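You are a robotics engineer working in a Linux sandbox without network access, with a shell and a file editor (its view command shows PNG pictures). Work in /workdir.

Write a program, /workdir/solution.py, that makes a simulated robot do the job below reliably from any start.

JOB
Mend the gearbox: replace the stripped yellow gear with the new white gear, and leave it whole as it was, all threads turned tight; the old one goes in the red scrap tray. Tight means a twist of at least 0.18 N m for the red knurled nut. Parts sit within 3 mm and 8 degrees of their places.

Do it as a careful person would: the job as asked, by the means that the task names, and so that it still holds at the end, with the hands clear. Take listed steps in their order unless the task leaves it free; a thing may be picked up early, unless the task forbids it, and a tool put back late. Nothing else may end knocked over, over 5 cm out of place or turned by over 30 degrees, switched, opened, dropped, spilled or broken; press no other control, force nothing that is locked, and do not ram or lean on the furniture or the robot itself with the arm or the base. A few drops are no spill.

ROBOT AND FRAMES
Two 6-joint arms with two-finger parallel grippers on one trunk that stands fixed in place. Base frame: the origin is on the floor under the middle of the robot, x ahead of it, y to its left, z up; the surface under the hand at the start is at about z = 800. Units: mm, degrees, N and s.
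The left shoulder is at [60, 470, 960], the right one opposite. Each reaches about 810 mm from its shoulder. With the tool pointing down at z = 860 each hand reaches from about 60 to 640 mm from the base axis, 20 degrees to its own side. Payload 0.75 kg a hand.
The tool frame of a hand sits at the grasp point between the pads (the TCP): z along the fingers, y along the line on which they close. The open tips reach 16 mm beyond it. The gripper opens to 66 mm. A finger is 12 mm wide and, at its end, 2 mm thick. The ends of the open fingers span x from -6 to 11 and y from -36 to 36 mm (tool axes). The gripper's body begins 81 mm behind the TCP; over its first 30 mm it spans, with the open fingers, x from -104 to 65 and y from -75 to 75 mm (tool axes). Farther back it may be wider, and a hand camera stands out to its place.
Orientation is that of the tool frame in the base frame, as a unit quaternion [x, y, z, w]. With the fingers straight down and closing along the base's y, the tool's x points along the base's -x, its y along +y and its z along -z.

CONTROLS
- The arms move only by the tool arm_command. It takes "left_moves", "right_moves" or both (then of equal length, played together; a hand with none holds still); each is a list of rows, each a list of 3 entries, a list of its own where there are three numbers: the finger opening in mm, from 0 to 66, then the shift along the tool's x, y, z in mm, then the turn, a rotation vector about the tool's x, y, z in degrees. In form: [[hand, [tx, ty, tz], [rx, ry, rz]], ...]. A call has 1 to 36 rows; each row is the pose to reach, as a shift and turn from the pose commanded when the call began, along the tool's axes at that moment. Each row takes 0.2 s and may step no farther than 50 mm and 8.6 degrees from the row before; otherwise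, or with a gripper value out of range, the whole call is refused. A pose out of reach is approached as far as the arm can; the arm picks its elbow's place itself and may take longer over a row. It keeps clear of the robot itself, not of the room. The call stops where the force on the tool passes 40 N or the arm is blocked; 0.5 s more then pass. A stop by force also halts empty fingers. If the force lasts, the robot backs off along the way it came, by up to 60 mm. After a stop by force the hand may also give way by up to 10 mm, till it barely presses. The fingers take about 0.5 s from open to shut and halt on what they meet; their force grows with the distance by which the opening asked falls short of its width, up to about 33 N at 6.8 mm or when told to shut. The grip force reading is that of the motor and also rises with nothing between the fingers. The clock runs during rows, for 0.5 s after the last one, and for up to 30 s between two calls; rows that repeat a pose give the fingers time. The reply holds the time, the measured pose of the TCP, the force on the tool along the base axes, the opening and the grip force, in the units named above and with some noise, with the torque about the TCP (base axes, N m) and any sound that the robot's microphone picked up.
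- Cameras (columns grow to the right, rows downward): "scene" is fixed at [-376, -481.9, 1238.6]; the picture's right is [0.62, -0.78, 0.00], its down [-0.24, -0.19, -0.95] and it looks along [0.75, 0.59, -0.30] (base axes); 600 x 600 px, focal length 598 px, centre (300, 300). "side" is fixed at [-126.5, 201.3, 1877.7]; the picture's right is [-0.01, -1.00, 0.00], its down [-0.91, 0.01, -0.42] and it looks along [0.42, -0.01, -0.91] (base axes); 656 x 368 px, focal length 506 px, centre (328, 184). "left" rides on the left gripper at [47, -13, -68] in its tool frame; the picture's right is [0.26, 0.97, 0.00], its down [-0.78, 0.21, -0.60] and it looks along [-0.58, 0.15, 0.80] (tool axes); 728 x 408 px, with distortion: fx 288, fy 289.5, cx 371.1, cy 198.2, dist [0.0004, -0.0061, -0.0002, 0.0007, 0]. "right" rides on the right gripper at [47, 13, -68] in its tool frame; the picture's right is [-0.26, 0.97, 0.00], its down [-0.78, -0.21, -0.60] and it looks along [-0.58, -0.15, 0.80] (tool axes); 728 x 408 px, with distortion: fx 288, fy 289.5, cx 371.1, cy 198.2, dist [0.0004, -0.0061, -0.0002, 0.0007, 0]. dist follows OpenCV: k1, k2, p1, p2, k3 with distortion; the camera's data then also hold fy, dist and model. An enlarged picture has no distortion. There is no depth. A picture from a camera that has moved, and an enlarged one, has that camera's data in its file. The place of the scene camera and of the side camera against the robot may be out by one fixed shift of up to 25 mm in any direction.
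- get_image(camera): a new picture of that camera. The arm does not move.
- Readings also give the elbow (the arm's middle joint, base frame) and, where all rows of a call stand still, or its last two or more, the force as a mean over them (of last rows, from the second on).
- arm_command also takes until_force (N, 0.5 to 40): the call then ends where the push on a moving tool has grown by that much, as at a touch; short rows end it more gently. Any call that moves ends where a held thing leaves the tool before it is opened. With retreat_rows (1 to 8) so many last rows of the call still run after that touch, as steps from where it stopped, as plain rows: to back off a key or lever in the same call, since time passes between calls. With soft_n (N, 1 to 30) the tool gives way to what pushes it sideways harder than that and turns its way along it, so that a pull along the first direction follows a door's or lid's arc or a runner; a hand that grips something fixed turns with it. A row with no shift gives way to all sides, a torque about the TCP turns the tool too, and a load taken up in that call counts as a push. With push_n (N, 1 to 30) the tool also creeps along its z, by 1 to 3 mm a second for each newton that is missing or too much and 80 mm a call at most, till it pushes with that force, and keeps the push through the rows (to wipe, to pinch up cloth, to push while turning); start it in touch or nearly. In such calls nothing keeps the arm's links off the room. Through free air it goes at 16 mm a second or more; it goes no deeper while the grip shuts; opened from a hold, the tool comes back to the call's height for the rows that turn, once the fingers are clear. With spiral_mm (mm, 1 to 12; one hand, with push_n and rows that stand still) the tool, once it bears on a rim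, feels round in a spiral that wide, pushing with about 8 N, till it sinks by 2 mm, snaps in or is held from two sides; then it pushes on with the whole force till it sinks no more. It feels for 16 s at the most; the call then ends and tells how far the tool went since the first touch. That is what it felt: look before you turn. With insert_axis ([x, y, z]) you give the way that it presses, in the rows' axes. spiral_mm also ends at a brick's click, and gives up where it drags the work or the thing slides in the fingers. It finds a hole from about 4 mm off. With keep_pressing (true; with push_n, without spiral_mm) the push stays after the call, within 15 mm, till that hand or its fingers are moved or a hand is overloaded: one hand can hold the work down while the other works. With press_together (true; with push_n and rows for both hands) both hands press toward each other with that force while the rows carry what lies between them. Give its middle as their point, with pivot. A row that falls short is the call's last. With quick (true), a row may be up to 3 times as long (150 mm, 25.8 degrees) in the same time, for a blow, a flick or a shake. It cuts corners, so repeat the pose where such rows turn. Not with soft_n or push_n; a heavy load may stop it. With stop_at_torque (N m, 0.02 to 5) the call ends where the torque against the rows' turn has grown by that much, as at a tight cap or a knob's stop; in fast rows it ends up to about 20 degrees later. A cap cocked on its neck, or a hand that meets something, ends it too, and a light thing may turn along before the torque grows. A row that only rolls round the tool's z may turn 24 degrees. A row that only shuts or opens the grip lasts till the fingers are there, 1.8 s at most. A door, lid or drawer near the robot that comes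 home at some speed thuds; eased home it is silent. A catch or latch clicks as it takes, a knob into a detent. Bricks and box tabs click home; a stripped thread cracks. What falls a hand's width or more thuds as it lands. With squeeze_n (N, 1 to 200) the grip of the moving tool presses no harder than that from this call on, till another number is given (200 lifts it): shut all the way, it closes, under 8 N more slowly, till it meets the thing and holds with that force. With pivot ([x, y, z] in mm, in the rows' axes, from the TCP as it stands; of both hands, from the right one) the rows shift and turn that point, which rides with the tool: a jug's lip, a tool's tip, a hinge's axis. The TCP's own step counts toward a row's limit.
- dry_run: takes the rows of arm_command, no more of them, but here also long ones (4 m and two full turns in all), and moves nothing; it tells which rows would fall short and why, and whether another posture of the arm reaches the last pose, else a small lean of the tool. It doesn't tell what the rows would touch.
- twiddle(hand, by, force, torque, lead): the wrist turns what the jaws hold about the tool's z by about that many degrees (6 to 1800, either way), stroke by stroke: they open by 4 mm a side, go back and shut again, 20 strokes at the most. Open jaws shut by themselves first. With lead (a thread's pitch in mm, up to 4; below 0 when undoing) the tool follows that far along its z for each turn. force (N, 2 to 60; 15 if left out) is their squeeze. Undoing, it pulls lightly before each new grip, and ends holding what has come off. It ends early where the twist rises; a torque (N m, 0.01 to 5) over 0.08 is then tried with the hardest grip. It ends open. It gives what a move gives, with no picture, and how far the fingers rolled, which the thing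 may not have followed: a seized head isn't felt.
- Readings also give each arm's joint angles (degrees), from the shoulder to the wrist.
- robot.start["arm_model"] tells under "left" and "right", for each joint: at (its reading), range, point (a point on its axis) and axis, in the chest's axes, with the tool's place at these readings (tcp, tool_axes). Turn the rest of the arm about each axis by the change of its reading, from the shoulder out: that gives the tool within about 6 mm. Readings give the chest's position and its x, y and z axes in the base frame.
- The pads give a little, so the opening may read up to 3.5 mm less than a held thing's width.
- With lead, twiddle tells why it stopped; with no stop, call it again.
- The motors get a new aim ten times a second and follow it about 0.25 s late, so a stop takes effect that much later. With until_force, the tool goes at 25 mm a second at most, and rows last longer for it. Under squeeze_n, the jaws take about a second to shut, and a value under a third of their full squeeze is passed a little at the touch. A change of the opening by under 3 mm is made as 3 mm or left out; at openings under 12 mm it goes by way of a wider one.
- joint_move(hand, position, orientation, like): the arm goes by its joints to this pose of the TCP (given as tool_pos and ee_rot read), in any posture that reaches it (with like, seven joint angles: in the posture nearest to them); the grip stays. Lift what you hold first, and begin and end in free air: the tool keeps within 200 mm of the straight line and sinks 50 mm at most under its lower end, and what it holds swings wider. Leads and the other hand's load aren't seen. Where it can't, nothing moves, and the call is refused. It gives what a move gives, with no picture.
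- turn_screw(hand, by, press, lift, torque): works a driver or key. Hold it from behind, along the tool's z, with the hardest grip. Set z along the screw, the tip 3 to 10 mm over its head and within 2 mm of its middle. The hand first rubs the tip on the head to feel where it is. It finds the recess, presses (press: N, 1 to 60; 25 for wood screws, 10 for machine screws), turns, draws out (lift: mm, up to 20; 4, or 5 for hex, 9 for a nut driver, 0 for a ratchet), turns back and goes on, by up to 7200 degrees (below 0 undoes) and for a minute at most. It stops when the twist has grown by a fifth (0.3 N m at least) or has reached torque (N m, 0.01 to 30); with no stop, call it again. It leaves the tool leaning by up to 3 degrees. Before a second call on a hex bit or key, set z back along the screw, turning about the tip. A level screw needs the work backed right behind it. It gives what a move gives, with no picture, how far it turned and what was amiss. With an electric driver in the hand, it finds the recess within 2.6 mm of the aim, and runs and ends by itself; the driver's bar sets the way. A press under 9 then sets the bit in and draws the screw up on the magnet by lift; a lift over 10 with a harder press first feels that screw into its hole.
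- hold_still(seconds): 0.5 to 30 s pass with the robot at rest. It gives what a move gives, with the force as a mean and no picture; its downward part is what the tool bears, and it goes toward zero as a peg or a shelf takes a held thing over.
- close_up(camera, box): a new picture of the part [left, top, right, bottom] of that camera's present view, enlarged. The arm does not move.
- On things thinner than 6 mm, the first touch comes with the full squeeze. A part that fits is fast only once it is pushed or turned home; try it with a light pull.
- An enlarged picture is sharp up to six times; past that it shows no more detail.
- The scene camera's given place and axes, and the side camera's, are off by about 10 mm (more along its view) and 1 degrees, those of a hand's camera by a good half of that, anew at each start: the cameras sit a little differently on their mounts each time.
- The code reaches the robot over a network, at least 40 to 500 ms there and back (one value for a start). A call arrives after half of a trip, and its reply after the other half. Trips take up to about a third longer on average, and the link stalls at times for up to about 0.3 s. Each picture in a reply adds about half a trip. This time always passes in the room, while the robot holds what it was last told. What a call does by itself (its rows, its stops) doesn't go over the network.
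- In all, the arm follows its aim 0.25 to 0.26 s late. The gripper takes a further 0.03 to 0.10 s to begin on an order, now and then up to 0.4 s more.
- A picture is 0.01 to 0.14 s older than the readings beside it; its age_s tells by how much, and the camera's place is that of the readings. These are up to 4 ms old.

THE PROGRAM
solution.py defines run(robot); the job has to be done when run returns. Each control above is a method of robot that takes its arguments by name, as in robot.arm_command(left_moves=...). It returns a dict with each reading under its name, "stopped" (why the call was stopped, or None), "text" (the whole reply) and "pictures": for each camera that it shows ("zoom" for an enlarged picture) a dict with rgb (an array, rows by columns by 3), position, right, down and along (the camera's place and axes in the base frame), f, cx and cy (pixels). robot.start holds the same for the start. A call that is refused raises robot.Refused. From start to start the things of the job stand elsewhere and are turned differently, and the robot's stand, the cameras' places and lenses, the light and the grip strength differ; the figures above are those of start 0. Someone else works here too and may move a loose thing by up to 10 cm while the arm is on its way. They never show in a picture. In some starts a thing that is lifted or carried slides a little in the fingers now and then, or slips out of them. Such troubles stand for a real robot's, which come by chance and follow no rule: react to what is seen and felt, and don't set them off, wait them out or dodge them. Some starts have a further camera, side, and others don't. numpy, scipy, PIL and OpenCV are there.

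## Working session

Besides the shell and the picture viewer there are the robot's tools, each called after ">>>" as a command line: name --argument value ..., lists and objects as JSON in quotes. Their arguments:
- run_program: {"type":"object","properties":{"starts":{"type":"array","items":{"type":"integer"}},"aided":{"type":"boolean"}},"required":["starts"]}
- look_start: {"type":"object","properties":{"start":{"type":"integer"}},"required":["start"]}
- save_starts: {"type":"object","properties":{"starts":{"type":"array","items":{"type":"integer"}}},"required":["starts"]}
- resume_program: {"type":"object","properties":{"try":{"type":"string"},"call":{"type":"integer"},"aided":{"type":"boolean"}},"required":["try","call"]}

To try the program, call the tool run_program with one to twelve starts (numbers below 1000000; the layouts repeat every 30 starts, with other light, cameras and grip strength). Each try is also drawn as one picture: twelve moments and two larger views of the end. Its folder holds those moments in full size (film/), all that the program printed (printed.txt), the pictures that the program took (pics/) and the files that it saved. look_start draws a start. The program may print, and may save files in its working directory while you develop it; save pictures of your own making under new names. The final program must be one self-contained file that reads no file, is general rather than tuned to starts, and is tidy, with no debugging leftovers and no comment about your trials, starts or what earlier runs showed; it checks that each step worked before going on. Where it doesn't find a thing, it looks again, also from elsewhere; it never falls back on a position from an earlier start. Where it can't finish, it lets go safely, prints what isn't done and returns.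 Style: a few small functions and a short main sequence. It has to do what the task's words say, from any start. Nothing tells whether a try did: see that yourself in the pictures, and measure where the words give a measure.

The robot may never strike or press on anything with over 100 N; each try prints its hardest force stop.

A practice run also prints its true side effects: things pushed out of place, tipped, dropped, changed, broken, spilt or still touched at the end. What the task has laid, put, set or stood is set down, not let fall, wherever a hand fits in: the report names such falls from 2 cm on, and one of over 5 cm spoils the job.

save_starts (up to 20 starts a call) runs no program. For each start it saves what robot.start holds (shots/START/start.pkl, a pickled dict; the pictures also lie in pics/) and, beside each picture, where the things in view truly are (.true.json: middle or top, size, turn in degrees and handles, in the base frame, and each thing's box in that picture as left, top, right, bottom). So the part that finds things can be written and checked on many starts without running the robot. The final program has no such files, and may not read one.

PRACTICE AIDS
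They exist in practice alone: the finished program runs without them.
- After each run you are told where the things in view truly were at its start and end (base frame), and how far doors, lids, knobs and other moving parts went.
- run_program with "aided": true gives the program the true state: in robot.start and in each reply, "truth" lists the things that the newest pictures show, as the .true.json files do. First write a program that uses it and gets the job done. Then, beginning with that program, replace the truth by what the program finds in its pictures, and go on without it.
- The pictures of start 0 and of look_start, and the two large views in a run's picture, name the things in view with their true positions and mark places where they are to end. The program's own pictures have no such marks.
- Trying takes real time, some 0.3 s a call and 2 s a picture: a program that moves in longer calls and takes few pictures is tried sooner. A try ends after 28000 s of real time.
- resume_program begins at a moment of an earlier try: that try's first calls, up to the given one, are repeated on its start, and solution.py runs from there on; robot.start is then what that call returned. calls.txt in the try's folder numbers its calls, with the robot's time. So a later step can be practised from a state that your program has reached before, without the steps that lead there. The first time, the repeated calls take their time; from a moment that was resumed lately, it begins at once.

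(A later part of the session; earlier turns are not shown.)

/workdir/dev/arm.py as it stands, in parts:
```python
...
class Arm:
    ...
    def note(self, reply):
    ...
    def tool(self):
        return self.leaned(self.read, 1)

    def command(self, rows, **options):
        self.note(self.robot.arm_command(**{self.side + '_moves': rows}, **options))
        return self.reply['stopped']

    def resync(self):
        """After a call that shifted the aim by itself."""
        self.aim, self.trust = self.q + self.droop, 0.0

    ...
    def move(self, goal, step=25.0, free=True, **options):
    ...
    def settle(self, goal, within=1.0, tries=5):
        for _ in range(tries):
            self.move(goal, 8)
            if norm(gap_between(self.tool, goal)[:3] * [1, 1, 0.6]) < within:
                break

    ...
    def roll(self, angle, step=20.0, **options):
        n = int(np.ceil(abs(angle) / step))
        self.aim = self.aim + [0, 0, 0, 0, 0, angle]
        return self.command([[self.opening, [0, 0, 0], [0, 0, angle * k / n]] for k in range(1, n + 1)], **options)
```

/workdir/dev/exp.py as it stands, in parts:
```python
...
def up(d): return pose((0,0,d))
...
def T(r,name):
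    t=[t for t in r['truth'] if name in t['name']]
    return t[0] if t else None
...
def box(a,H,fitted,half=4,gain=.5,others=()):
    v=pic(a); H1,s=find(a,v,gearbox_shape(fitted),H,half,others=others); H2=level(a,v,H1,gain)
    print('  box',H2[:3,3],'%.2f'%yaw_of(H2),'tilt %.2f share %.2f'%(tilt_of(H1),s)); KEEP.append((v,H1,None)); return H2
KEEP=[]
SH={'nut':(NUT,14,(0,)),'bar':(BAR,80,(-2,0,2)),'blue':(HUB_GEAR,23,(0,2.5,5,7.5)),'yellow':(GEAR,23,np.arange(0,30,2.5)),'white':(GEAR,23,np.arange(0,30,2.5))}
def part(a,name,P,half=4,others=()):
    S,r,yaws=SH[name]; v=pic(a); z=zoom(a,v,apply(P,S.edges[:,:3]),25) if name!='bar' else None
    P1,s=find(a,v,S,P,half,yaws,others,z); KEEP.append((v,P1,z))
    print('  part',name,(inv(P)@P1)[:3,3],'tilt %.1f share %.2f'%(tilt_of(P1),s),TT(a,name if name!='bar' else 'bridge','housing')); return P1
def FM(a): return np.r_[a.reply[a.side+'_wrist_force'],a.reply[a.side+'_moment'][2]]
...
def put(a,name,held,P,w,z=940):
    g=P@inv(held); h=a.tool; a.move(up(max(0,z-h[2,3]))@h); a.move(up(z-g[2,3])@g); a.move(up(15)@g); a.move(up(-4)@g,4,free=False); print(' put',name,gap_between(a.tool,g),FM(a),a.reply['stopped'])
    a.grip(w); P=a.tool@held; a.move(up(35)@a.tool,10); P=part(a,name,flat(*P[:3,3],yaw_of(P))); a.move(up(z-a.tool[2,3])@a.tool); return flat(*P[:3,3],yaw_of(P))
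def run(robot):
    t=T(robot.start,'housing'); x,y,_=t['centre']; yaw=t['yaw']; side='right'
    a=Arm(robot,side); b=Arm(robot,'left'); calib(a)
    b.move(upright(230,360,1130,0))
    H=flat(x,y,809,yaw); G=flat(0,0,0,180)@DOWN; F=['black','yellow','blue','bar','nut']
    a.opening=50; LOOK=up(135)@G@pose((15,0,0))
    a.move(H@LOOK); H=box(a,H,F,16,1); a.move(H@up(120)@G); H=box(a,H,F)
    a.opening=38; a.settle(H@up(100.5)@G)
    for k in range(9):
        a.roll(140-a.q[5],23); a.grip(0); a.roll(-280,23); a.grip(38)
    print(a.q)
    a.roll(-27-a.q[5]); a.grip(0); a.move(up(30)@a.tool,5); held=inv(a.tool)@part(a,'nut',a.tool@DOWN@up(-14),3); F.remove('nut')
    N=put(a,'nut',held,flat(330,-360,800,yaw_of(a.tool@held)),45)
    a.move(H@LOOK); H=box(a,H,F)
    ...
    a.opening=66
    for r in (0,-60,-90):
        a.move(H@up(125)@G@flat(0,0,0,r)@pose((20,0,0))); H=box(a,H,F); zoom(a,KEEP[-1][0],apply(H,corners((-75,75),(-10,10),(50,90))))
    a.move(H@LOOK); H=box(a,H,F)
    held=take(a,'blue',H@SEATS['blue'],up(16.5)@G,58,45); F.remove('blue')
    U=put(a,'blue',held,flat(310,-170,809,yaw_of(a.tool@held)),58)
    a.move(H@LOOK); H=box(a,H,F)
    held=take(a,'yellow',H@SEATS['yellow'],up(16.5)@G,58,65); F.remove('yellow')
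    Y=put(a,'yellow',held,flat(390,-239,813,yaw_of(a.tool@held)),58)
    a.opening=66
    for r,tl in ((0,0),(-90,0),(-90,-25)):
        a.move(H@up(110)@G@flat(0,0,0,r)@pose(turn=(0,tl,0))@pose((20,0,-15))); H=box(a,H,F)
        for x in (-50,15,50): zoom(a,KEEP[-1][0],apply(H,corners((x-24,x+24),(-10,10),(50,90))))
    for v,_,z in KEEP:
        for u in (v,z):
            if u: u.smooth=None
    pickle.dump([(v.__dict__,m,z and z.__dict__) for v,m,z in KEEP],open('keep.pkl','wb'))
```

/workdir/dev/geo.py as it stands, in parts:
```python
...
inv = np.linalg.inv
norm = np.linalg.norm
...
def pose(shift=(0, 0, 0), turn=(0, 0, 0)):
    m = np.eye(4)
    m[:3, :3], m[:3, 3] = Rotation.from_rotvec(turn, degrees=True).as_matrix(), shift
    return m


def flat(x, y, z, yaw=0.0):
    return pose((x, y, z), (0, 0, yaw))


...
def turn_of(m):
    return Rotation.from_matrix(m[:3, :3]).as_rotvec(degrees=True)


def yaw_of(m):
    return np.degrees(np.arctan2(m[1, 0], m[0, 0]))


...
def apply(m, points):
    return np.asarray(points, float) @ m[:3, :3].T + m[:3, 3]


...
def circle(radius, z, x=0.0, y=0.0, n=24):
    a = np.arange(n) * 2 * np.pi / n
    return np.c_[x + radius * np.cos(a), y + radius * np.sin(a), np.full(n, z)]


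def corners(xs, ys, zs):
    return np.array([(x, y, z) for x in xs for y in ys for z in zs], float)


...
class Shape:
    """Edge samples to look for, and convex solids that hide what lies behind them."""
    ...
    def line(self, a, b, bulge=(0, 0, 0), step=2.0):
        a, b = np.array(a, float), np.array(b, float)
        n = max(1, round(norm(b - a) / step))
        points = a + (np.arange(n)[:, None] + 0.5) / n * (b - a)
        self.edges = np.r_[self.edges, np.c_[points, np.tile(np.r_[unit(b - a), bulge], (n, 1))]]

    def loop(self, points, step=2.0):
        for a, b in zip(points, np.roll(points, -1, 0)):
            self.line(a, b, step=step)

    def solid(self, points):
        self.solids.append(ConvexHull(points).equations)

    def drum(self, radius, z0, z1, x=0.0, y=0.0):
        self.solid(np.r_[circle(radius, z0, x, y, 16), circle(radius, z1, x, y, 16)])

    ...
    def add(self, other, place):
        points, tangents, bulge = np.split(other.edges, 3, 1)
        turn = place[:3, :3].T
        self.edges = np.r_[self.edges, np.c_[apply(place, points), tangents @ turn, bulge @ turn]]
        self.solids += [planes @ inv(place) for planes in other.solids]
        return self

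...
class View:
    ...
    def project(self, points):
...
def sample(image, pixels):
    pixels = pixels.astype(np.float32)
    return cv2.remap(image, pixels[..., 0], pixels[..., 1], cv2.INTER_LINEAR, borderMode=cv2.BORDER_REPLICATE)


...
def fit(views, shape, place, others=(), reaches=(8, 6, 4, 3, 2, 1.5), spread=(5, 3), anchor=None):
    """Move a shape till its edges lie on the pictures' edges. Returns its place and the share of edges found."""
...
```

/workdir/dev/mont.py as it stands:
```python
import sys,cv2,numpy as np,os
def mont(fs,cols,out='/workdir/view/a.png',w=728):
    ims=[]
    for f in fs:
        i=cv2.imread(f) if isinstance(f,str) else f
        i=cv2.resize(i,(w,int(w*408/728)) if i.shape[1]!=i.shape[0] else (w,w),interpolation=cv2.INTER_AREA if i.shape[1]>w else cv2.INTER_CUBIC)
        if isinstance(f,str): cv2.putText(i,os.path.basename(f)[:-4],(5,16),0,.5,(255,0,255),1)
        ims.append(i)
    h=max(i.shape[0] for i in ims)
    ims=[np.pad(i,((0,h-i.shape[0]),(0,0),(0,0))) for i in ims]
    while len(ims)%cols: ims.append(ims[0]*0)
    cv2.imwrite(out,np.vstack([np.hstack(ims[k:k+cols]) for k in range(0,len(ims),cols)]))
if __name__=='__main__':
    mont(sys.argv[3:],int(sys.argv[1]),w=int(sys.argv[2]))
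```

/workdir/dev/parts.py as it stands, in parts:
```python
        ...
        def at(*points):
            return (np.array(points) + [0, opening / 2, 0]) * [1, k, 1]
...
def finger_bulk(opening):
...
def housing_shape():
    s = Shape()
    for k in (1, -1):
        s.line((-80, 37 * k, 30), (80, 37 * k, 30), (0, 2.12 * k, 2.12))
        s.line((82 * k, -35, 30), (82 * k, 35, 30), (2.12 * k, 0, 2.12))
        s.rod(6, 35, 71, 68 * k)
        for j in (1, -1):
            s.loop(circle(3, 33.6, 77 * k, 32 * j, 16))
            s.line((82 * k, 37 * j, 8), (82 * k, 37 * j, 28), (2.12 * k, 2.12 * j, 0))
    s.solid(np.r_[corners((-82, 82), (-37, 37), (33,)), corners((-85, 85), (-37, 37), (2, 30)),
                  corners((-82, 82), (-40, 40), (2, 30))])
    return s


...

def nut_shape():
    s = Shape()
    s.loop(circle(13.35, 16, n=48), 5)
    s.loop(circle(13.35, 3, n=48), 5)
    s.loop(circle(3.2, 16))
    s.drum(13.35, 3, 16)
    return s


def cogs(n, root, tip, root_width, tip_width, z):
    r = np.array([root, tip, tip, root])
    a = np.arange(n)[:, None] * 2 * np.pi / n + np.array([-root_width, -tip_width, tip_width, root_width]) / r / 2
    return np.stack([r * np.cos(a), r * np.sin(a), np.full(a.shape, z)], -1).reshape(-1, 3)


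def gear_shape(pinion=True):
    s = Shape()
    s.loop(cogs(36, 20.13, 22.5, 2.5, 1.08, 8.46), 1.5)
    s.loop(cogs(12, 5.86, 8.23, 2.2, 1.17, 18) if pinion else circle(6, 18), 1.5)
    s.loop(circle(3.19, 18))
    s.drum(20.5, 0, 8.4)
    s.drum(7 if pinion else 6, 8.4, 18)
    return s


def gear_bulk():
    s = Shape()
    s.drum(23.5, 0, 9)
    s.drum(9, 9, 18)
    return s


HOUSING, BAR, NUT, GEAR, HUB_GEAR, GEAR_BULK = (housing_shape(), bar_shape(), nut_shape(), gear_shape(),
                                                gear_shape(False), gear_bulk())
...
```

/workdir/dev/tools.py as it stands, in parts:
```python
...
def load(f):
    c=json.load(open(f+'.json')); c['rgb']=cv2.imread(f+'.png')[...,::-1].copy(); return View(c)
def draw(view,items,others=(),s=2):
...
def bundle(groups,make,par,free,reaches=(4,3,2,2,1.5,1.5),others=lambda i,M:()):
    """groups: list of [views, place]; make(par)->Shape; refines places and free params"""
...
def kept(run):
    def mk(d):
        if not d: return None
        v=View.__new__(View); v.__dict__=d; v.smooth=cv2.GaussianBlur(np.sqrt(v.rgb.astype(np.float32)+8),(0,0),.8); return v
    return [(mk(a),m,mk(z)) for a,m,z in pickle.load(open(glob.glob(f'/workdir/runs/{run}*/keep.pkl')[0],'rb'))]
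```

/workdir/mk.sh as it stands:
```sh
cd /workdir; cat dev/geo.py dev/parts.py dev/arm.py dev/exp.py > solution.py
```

View /workdir/view/a.png

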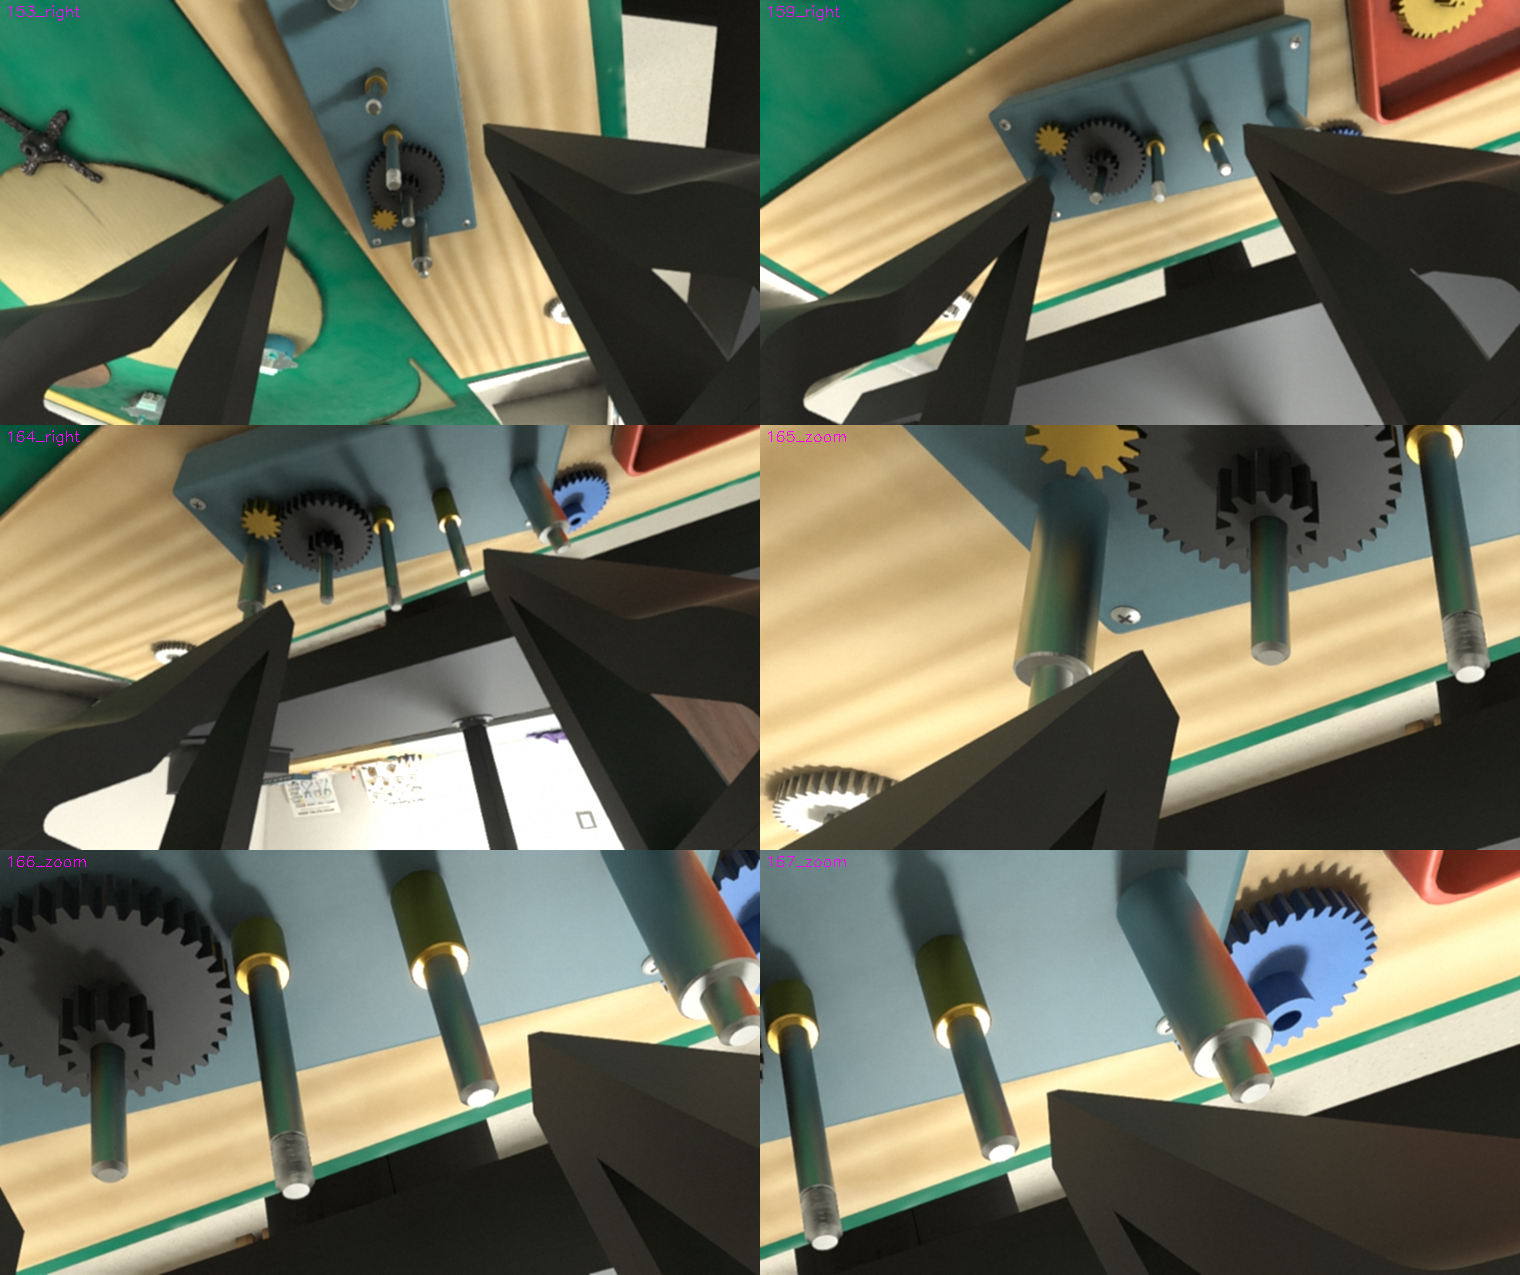

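```bash
cd /workdir/dev; cat > b2.py <<'E'
from tools import *
exec(open('/workdir/dev/parts.py').read())
K=kept('013'); P='/workdir/runs/013_start0/pics/'
def make(p):
    s=Shape(); s.edges=HOUSING.edges.copy(); s.solids=list(HOUSING.solids)
    def rod(r,z0,z1,x,n): s.rod(r,z0,z1,x,step=(z1-z0)/n)
    for x,z0,z1 in ((-30,54,p['ts']),(0,45,p['tm']),(30,54,p['ts2']),(68,72.5,p['tp']),(-68,72.5,p['tp'])):
        r=p['rs'] if abs(x)<60 else p['rp']
        rod(r,z0,z1-1.2,x,12); s.loop(circle(p['rt'],z1,x,0,16),9)
    for x in (68,-68): s.loop(circle(p['rP'],p['zP'],x,0,24),9)
    for x,z in((0,p['z0']),(30,p['z1'])): rod(p['rb'],35,z-1,x,8)
    g=Shape(); 
    for P_ in (cogs(36,p['r0'],p['r1'],p['w0'],p['w1'],35+p['h']),cogs(12,p['q0'],p['q1'],2.32,1.23,35+p['H'])):
        for i,(a,b) in enumerate(zip(P_,np.roll(P_,-1,0))): g.line(a,b,step=norm(b-a)/(2 if i%2==0 else 1))
    g.drum(21,35,42.8); g.drum(7.5,43,52.8)
    return s.add(g,flat(-30,0,0,p['ph']))
par=dict(ts=80,tm=90,ts2=80,tp=80,rs=3,rp=3,rt=2,rP=6,zP=72,z0=44,z1=53,rb=4.5,r0=21.25,r1=23.75,w0=2.64,w1=1.14,h=8,H=18,ph=15)
G=[]
for k,zs in ((-3,['154','156','157']),(-2,['160','161','162']),(-1,['165','166','167'])):
    v,m,_=K[k]; G.append([[v]+[load(P+z+'_zoom') for z in zs],inv(v.at)@m])
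oth=lambda i,M:[(finger_bulk(66),inv(K[-1][0].eye),1.5)]
print([round(np.mean([fit(g[0],make({**par,'ph':ph}),g[1],oth(0,0))[1] for g in G]),2) for ph in range(0,30,3)])
for g in G: g[1]=fit(g[0],make(par),g[1],oth(0,0))[0]
par=bundle(G,make,par,list(par),reaches=(6,5,4,3,3,2,2,1.5),others=oth)
for g,k in zip(G,(-3,-2,-1)): m=K[k][0].at@g[1]; print(m[:3,3],turn_of(m))
mont([draw(G[i][0][j],[(make(par),G[i][1])],oth(0,0)) for i,j in((0,2),(1,2),(2,1),(2,2))],2,w=800)
E
python3 b2.py
```

```text
Traceback (most recent call last):
  File "/workdir/dev/b2.py", line 22, in <module>
    print([round(np.mean([fit(g[0],make({**par,'ph':ph}),g[1],oth(0,0))[1] for g in G]),2) for ph in range(0,30,3)])
                                   ~~~~^^^^^^^^^^^^^^^^^
  File "/workdir/dev/b2.py", line 13, in make
    for P_ in (cogs(36,p['r0'],p['r1'],p['w0'],p['w1'],35+p['h']),cogs(12,p['q0'],p['q1'],2.32,1.23,35+p['H'])):
                                                                          ~^^^^^^
KeyError: 'q0'
```

View /workdir/view/a.png

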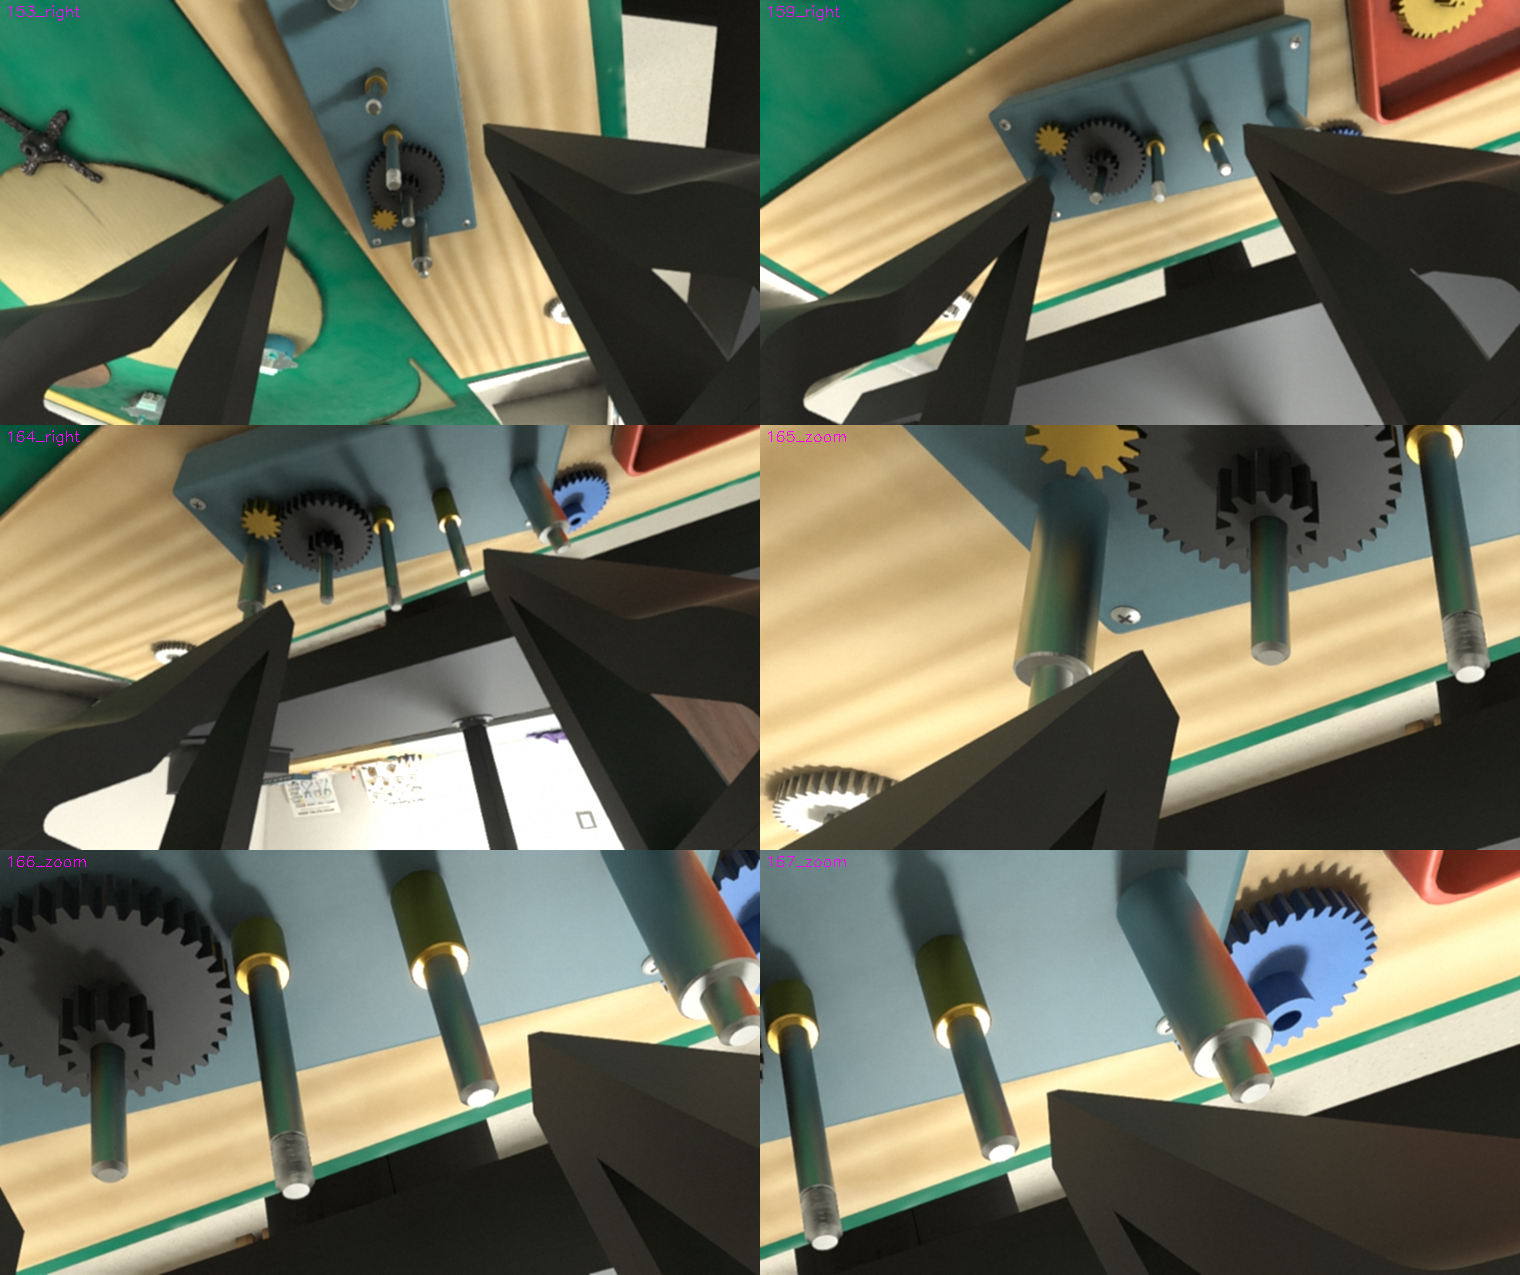

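```bash
cd /workdir/dev; sed -i 's/h=8,H=18,ph=15)/h=8,H=18,ph=15,q0=6.25,q1=8.75)/' b2.py; python3 b2.py
```

```text
[np.float64(0.55), np.float64(0.57), np.float64(0.6), np.float64(0.54), np.float64(0.56), np.float64(0.72), np.float64(0.56), np.float64(0.55), np.float64(0.6), np.float64(0.58)]
ts=78.72(0.04) tm=89.76(0.03) ts2=80.63(0.04) tp=80.74(0.05) rs=2.95(0.01) rp=2.95(0.01) rt=2.08(0.01) rP=5.89(0.02) zP=71.05(0.04) z0=44.00(0.71) z1=53.00(0.71) rb=4.96(0.01) r0=21.23(0.01) r1=23.64(0.01) w0=2.71(0.03) w1=1.19(0.03) h=7.10(0.02) H=17.18(0.03) ph=14.88(0.02) q0=6.65(0.07) q1=8.69(0.02) inl 0.87
[392.91 -66.   809.79] [   0.42    0.39 -101.76]
[392.67 -66.09 810.08] [   0.34    0.31 -102.06]
[390.98 -67.55 807.25] [  -0.49   -0.18 -102.54]
```

```bash
cd /workdir/dev; cat > b3.py <<'E'
from tools import *
exec(open('/workdir/dev/parts.py').read())
K=kept('013'); P='/workdir/runs/005_start0/pics/'
ims=[]
for i in (2,3):
    v,m,z=K[i]; M=inv(v.at)@m
    g=np.stack(np.meshgrid(np.arange(-16,16,.045),np.arange(-16,16,.045)),-1); px=z.project(apply(M,np.dstack([g,g[...,0]*0+16])))
    ims.append(sample(z.rgb,px)[...,::-1].copy())
cv2.imwrite('/workdir/view/a.png',np.hstack(ims))
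E
python3 b3.py
```

```text
(no output)
```

View /workdir/view/a.png

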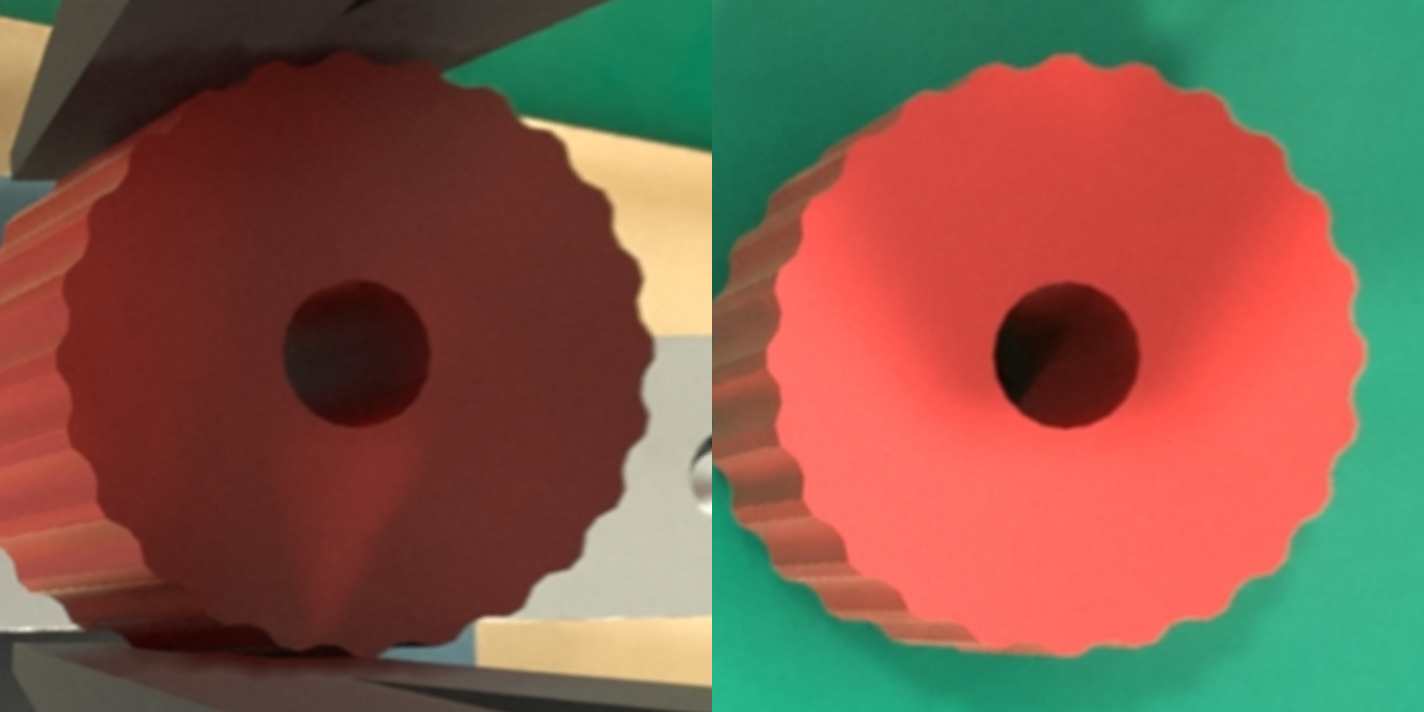

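```bash
cd /workdir/dev; cat > b4.py <<'E'
from tools import *
exec(open('/workdir/dev/parts.py').read())
K=kept('013')
def loop(s,P_):
    for i,(a,b) in enumerate(zip(P_,np.roll(P_,-1,0))): s.line(a,b,step=norm(b-a)/(2 if i%2==0 else 1))
def nut(p):
    s=Shape(); loop(s,cogs(24,p['r0'],13.5,p['w0'],p['w1'],16)); loop(s,cogs(24,p['r0'],13.5,p['w0'],p['w1'],p['z'])); s.loop(circle(p['b'],16),9); s.drum(13.3,p['z']+.01,16); return s
def run(idx,make,par):
    G=[[[K[i][2]],inv(K[i][0].at)@K[i][1]] for i in idx]
    oth=lambda i,M:[(finger_bulk(K[idx[i]][0].width),inv(K[idx[i]][0].eye),1.5)]
    for i,g in enumerate(G):
        M=g[1].copy()
        if make is not nut: M[:3,3]=apply(M,[0,0,8.46])*1.0555-8*M[:3,2]
        g[1]=fit(g[0],make(par),M,oth(i,0))[0]
    p=bundle(G,make,par,list(par),reaches=(6,5,4,3,3,2,2,2),others=oth)
    for g,i in zip(G,idx): m=K[i][0].at@g[1]; print(m[:3,3],turn_of(m),(K[i][0].eye@g[1])[:3,3])
def gear(p):
    s=Shape(); loop(s,cogs(36,p['r0'],23.75,p['w0'],p['w1'],8)); loop(s,cogs(36,p['r0'],23.75,p['w0'],p['w1'],p['z'])); s.loop(circle(p['b'],p['H']),9); s.drum(23,0,7.9)
    if 'hub' in p: s.loop(circle(p['hub'],p['H']),9); s.drum(6.4,8,17.8)
    else: loop(s,cogs(12,p['q0'],p['q1'],p['v0'],p['v1'],p['H'])); s.drum(7.5,8,17.8)
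    return s
run((2,3),nut,dict(r0=12.95,w0=2.6,w1=.9,z=3,b=3.3))
run((11,12),gear,dict(r0=21.25,w0=2.65,w1=1.15,z=0,b=3.37,H=18,hub=6.5))
run((14,15),gear,dict(r0=21.25,w0=2.65,w1=1.15,z=0,b=3.37,H=18,q0=6.25,q1=8.75,v0=2.3,v1=1.2))
E
python3 b4.py
```

```text
r0=13.00(0.01) w0=2.63(0.06) w1=0.89(0.05) z=4.07(0.05) b=3.30(0.01) inl 0.95
[393.55 -66.65 927.19] [ 0.04 -0.06 77.67] [ 0.53 -0.19 16.51]
[ 332.71 -359.34  801.26] [ 0.21  0.44 78.72] [ 5.37  2.25 53.32]
r0=21.28(0.02) w0=2.68(0.03) w1=1.15(0.03) z=0.07(0.06) b=3.33(0.01) H=18.07(0.03) hub=6.90(0.02) inl 0.90
[387.68 -96.56 907.65] [  0.61   0.49 -96.84] [ 0.05 -0.14 16.25]
[ 311.08 -167.21  808.86] [  0.26   0.39 -86.64] [ 2.94  5.86 55.92]
r0=21.25(0.02) w0=2.71(0.03) w1=1.20(0.03) z=0.05(0.07) b=3.31(0.01) H=18.05(0.03) q0=6.21(0.02) q1=8.67(0.02) v0=2.35(0.05) v1=1.24(0.04) inl 0.82
[392.96 -65.86 918.91] [  0.55   0.38 -86.69] [-0.49 -0.17 16.09]
[ 391.85 -231.95  813.01] [  0.6    0.48 -86.59] [ 1.31  4.63 53.22]
```

```bash
cd /workdir; python3 - <<'E'
s=open('dev/parts.py').read()
i=s.index("def cogs("); j=s.index("def gear_bulk")
cogs=s[i:s.index("def gear_shape")]
s=s[:i]+'''def gear_shape(pinion=True):
    s = Shape()
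    for z in (0, 8):
        s.loop(cogs(36, 21.25, 23.75, 2.7, 1.17, z), 1.5)
    s.loop(cogs(12, 6.22, 8.72, 2.35, 1.24, 18) if pinion else circle(6.95, 18), 1.5)
    s.loop(circle(3.3, 18))
    s.drum(23.3, 0, 0.1)
    s.drum(21.5, 0, 7.9)
    s.drum(7.3, 8, 17.9)
    return s


'''+s[j:]
i=s.index("def nut_shape"); j=s.index("def gear_shape")
s=s[:i]+cogs+'''def nut_shape():
    s = Shape()
    for z in (4, 16):
        s.loop(cogs(24, 13, 13.5, 2.63, 0.9, z))
    s.loop(circle(3.3, 16))
    s.drum(13.3, 4, 16)
    return s


'''+s[j:]
s=s.replace('''        s.rod(6, 35, 71, 68 * k)
''','''        s.rod(6, 35, 71, 68 * k)
        s.loop(circle(5.9, 71.3, 68 * k), 3)
''').replace('''    s.solid(np.r_[corners((-82, 82), (-37, 37), (33,))''','''    for x, z0, z1 in ((-68, 72, 80.5), (-30, 54, 79.5), (0, 45, 90), (30, 54, 80.5), (68, 72, 80.5)):
        s.rod(3, z0, z1 - 1.2, x)
        s.loop(circle(2.1, z1, x, 0, 12))
    s.rod(5, 35, 43, 0)
    s.rod(5, 35, 52, 30)
    s.solid(np.r_[corners((-82, 82), (-37, 37), (33,))''').replace("s.drum(23.5, 0, 9)","s.drum(24.3, 0, 8.5)").replace("s.drum(9, 9, 18)","s.drum(9.2, 8, 18)")
s=s.replace("    s.drum(23.3, 0, 0.1)\n    s.drum(21.5, 0, 7.9)","    s.drum(23.3, 0, 7.9)")
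open('dev/parts.py','w').write(s)
s=open('dev/exp.py').read()
s=s.replace("'nut':(NUT,14,(0,))","'nut':(NUT,14,np.arange(0,15,3))")
s=s[:s.index("    Y=put(a,'yellow'")]
s+='''    print('=====')
    for mode,off in (('plain',(0,0)),('plain',(1,0)),('plain',(0,-2)),('plain',(-3,0)),('spiral',(0,0)),('spiral',(2,0)),('spiral',(0,3)),('spiral',(-3,-2)),('push',(1,1))):
        g=H@up(90)@flat(0,0,0,yaw_of(inv(H)@a.tool@held))@inv(held)
        a.move(up(20)@g); held=inv(a.tool)@part(a,'yellow',a.tool@held,2); H=box(a,H,F,others=[(GEAR_BULK,a.tool@held)])
        g=H@pose((*off,90))@flat(0,0,0,yaw_of(inv(H)@a.tool@held))@inv(held)
        a.settle(up(4)@g); rel=lambda:(inv(H)@a.tool@held)[:3,3]; r0=rel(); t0=a.reply['t']
        if mode=='plain': a.move(up(-9)@g,1,free=False)
        else:
            a.command([[0,[0,0,0],[0,0,0]]]*10,push_n=5,insert_axis=(-a.tool[2,:3]@(a.tool[:3,:3].T@a.read[:3,:3])).tolist() if 0 else (-a.read[2,:3]).tolist(),**({'spiral_mm':4} if mode=='spiral' else {})); a.resync()
        print(mode,off,r0,rel(),'%.1f'%(a.reply['t']-t0),FM(a),a.reply['stopped'],a.reply['text'].split('1.0]]')[-1][:300])
        a.move(up(max(0,110-rel()[2]))@a.tool,6)
'''
open('dev/exp.py','w').write(s)
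E
sh mk.sh; python3 -c "import solution"
```

```text
(no output)
```

>>> run_program --starts '[0]' --aided true

```text
start 0: the program ran to its end; ended at 422 s after 206 calls; force stops 0; side effects: gb worn is still touched; picture: runs/014_start0/film.png
truly, at the start (base frame, mm): gearbox housing middle [392.0, -71.0, 854.0], turned -102.0 degrees; black gear middle [398.0, -41.0, 853.0], turned -102.0 degrees; white gear middle [316.0, 196.0, 818.0], turned 83.0 degrees; blue gear middle [386.0, -100.0, 871.0], turned -102.0 degrees; bridge bar middle [392.0, -71.0, 886.0], turned -102.0 degrees; red knurled nut middle [392.0, -71.0, 898.0], turned -102.0 degrees; stripped yellow gear middle [392.0, -71.0, 862.0], turned -102.0 degrees; scrap top [390.0, -239.0, 813.0], turned -90.0 degrees; plywood work board middle [372.0, 1.0, 804.0], turned -90.0 degrees; red scrap tray middle [390.0, -239.0, 820.0], turned -90.0 degrees; blue motor shaft middle [640.0, 114.0, 835.0], turned to 0.0 degrees (shut 0.0, open 360.0); blue turntable motor middle [657.0, 127.0, 817.0], turned 38.0 degrees; big cardboard offcut middle [595.0, 319.0, 802.0], turned -88.0 degrees; super glue tube middle [599.0, -298.0, 805.0], turned 118.0 degrees; black cross connector middle [628.0, -162.0, 810.0], turned -74.0 degrees; super glue tube cap middle [626.0, -284.0, 806.0], turned 118.0 degrees
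truly, at the end (base frame, mm): gearbox housing middle [388.0, -76.0, 854.0], turned -102.0 degrees; black gear middle [394.0, -47.0, 853.0], turned -102.0 degrees; white gear middle [316.0, 196.0, 818.0], turned 83.0 degrees; blue gear middle [310.0, -173.0, 818.0], turned -103.0 degrees; bridge bar middle [430.0, -415.0, 804.0], turned -91.0 degrees; red knurled nut middle [332.0, -360.0, 808.0], turned -112.0 degrees; stripped yellow gear middle [391.0, -75.0, 919.0], turned -97.0 degrees; scrap top [400.0, -244.0, 813.0], turned -95.0 degrees; plywood work board middle [372.0, 1.0, 804.0], turned -90.0 degrees; red scrap tray middle [400.0, -244.0, 820.0], turned -95.0 degrees; black cross connector middle [628.0, -162.0, 810.0], turned -74.0 degrees; super glue tube middle [599.0, -298.0, 805.0], turned 118.0 degrees; blue motor shaft middle [640.0, 114.0, 835.0], turned to 0.0 degrees (shut 0.0, open 360.0); super glue tube cap middle [626.0, -284.0, 806.0], turned 118.0 degrees; gearbox leaflet middle [371.0, 542.0, 933.0], turned -88.0 degrees; cardboard disc middle [699.0, 1.0, 804.0], turned -90.0 degrees
truly, parts that move: blue motor shaft turns from 0 (shut) to 360 (open) degrees: 0 at the start, 0 to 0 on the way, 0 at the end; top drawer unit drawer slides from 0 (shut) to 455 (open) mm: 0 at the start, 0 to 0 on the way, 0 at the end; multimeter dial turns from -48 (shut) to 48 (open) degrees: -48 at the start, -48 to -48 on the way, -48 at the end
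1 92.46] [-0.64 -0.17 81.38] 3.8 [ 3.5   4.    1.8  -0.03] None 
  part yellow [-0.    0.01  0.02] tilt 0.6 share 0.75 [([392.0, -72.0, 928.0], -101.0, 1), ([392.0, -71.0, 854.0], -102.0, 0)]
  box [392.14 -68.08 809.48] -102.10 tilt 0.11 share 0.92
plain (1, 0) [ 1.42 -0.02 94.58] [-0.15 -0.25 80.6 ] 4.3 [ 3.    2.6   0.3  -0.04] None 
  part yellow [-0.03 -0.   -0.01] tilt 0.5 share 0.77 [([391.0, -72.0, 928.0], -101.0, 0), ([392.0, -71.0, 854.0], -102.0, 0)]
  box [392.   -67.66 809.25] -102.00 tilt 0.07 share 0.93
plain (0, -2) [-0.52 -2.05 93.92] [-1.7  -1.93 90.44] 4.0 [-0.5  -1.    6.   -0.05] None 
  part yellow [0.02 0.01 0.04] tilt 0.2 share 0.77 [([393.0, -70.0, 929.0], -101.0, 0), ([392.0, -71.0, 854.0], -102.0, 0)]
  box [392.82 -67.57 809.74] -101.95 tilt 0.48 share 0.93
plain (-3, 0) [-1.68 -1.57 92.45] [-3.79  0.3  89.78] 3.8 [0.2  1.2  7.1  0.02] None 
  part yellow [-0.03  0.   -0.01] tilt 0.5 share 0.78 [([393.0, -73.0, 928.0], -101.0, 0), ([392.0, -71.0, 854.0], -102.0, 0)]
  box [392.59 -67.84 809.63] -101.94 tilt 0.22 share 0.90
spiral (0, 0) [ 0.06  0.49 94.26] [ 0.14 -0.76 43.44] 13.5 [1.6  3.5  9.2  0.01] None 
  part yellow [-0.15  0.21  0.03] tilt 2.4 share 0.77 [([393.0, -72.0, 927.0], -100.0, 2), ([391.0, -72.0, 854.0], -102.0, 0)]
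  box [390.32 -70.28 809.46] -102.02 tilt 0.34 share 0.96
spiral (2, 0) [ 3.2  -1.26 92.54] [-0.97 -0.33 43.49] 21.1 [ 2.1   4.    7.8  -0.05] None 
  part yellow [-0.36  0.55  0.17] tilt 3.4 share 0.75 [([391.0, -73.0, 924.0], -98.0, 3), ([388.0, -76.0, 854.0], -102.0, 0)]
  box [388.5  -72.57 809.58] -102.04 tilt 0.31 share 0.95
spiral (0, 3) [ 0.2   3.06 94.93] [-0.92  7.28 90.03] 18.0 [-7.3  -6.7   8.2  -0.08] None 
  part yellow [0.06 0.01 0.07] tilt 1.5 share 0.72 [([391.0, -76.0, 924.0], -98.0, 1), ([388.0, -76.0, 854.0], -102.0, 0)]
  box [388.   -74.02 810.4 ] -102.01 tilt 0.87 share 0.88
spiral (-3, -2) [-1.16 -1.85 92.65] [-0.37 -0.7  80.1 ] 10.3 [-1.   -0.7   0.1  -0.02] stopped in row 10 (right hand): it sank and bears again, or is held from two sides; the commanded pose is now the measured one 
stopped in row 10 (right hand): it sank and bears again, or is held from two sides; the commanded pose is now the measured one
  part yellow [-0.05  0.09  0.04] tilt 2.5 share 0.68 [([387.0, -79.0, 929.0], -97.0, 2), ([388.0, -76.0, 854.0], -102.0, 0)]
  box [388.16 -73.18 809.25] -102.02 tilt 0.45 share 0.90
push (1, 1) [-0.47  2.19 93.17] [-1.85  2.71 90.13] 2.7 [-1.   -1.4   6.3   0.04] None
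```

```bash
cd /workdir; sed -n 1,32p runs/014_start0/printed.txt | cut -c1-170
```

```text
  box [391.97 -68.3  809.55] -101.94 tilt 2.14 share 0.90
  box [392.01 -67.61 809.53] -101.79 tilt 0.22 share 0.91
[  51.26   35.78   64.88   -1.92   78.1  -139.89]
  part nut [ 0.43 -0.07 -2.67] tilt 0.1 share 0.95 [([392.0, -70.0, 934.0], -110.0, 0), ([392.0, -71.0, 854.0], -102.0, 0)]
 put nut [-1.96 -1.84  0.17 -0.27  0.13  0.17] [-2.5  -0.9   6.3  -0.03] None
  part nut [-0.45  1.07  1.39] tilt 0.2 share 0.89 [([332.0, -360.0, 808.0], -112.0, 0), ([392.0, -71.0, 854.0], -102.0, 0)]
  box [392.61 -68.33 809.93] -101.83 tilt 0.65 share 0.94
 take bar [ 0.11  1.27  1.63  0.09 -0.01 -0.07]
  lifted 21.4 21.4 [ 0.    0.4  -1.4  -0.05] None
  part bar [-1.04 -0.02  0.52] tilt 2.1 share 0.96 [([393.0, -71.0, 916.0], -102.0, 0), ([392.0, -71.0, 854.0], -102.0, 0)]
 put bar [-1.2  -4.48 -1.16 -0.37  0.29  0.14] [-1.5   0.4   7.5   0.02] None
  part bar [ 0.95  3.88 -0.55] tilt 1.0 share 0.94 [([430.0, -415.0, 804.0], -91.0, 0), ([392.0, -71.0, 854.0], -102.0, 0)]
  box [392.98 -67.61 809.67] -101.74 tilt 0.35 share 0.86
  box [392.8  -67.83 809.89] -101.97 tilt 0.27 share 0.81
  box [392.29 -67.43 810.05] -102.11 tilt 0.15 share 0.85
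  box [392.55 -67.12 809.17] -101.85 tilt 0.24 share 0.86
 take blue [ 1.99 -0.38  0.87  0.06 -0.27 -0.4 ]
  lifted 43.4 43.4 [-2.5  -2.5  -0.9  -0.01] None
  part blue [ 0.71 -0.54  0.02] tilt 0.4 share 0.82 [([386.0, -100.0, 917.0], -102.0, 0), ([392.0, -71.0, 854.0], -102.0, 0)]
 put blue [ 0.58 -0.73 -0.39  0.01  0.01 -0.  ] [-4.3  -3.6   7.5   0.07] None
  part blue [ 1.44 -2.19 -0.79] tilt 0.2 share 0.88 [([310.0, -173.0, 818.0], -103.0, 0), ([392.0, -71.0, 854.0], -102.0, 0)]
  box [391.93 -68.04 809.19] -101.90 tilt 0.34 share 0.87
 take yellow [ 0.93  1.26  1.59  0.31 -0.23  0.11]
  lifted 43.2 43.2 [4.2  6.6  0.6  0.01] None
  part yellow [-0.99 -0.42 -0.22] tilt 0.2 share 0.77 [([393.0, -70.0, 928.0], -101.0, 0), ([392.0, -71.0, 854.0], -102.0, 0)]
=====
  part yellow [-0.01  0.02 -0.02] tilt 0.3 share 0.78 [([391.0, -73.0, 927.0], -101.0, 0), ([392.0, -71.0, 854.0], -102.0, 0)]
  box [392.42 -67.75 809.37] -102.01 tilt 0.24 share 0.89
plain (0, 0) [ 1.82 -0.91 92.46] [-0.64 -0.17 81.38] 3.8 [ 3.5   4.    1.8  -0.03] None 
  part yellow [-0.    0.01  0.02] tilt 0.6 share 0.75 [([392.0, -72.0, 928.0], -101.0, 1), ([392.0, -71.0, 854.0], -102.0, 0)]
  box [392.14 -68.08 809.48] -102.10 tilt 0.11 share 0.92
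plain (1, 0) [ 1.42 -0.02 94.58] [-0.15 -0.25 80.6 ] 4.3 [ 3.    2.6   0.3  -0.04] None 
```

```bash
cd /workdir
cp dev/exp.py dev/exp3.py; python3 - <<'E'
s=open('dev/exp.py').read()
s=s[:s.index("    a.opening=50; LOOK")]
s+='''    a.move(H@up(140)@G); a.move(H@up(140)@G)
    for name,o in (('plain',{}),('soft',dict(soft_n=30)),('until',dict(until_force=40)),('quick',dict(quick=True)),('torque',dict(stop_at_torque=5)),('pivot',dict(pivot=[0,0,-200])),('both',None)):
        for kind in ('roll','tiny'):
            R=[]; t0=a.reply['t']
            for k in range(12):
                s=1-2*(k%2); row=[66,[0,0,0],[0,0,s*1.]] if kind=='roll' else [66,[0,s*.05,0],[0,0,0]]
                if o is None: a.note(robot.arm_command(right_moves=[row]*3,left_moves=[[66,[0,0,0],[0,0,0]]]*3))
                else: a.command([row]*3,**o)
                R.append(np.r_[a.q[:5],a.read[:3,3],FM(a)[:3]])
            print(name,kind,'%.1f'%((a.reply['t']-t0)/12),np.std(R,0),a.reply['text'].split('1.0]]')[-1][:100].strip())
'''
open('dev/exp.py','w').write(s)
E
sh mk.sh; python3 -c "import solution"
```

```text
(no output)
```

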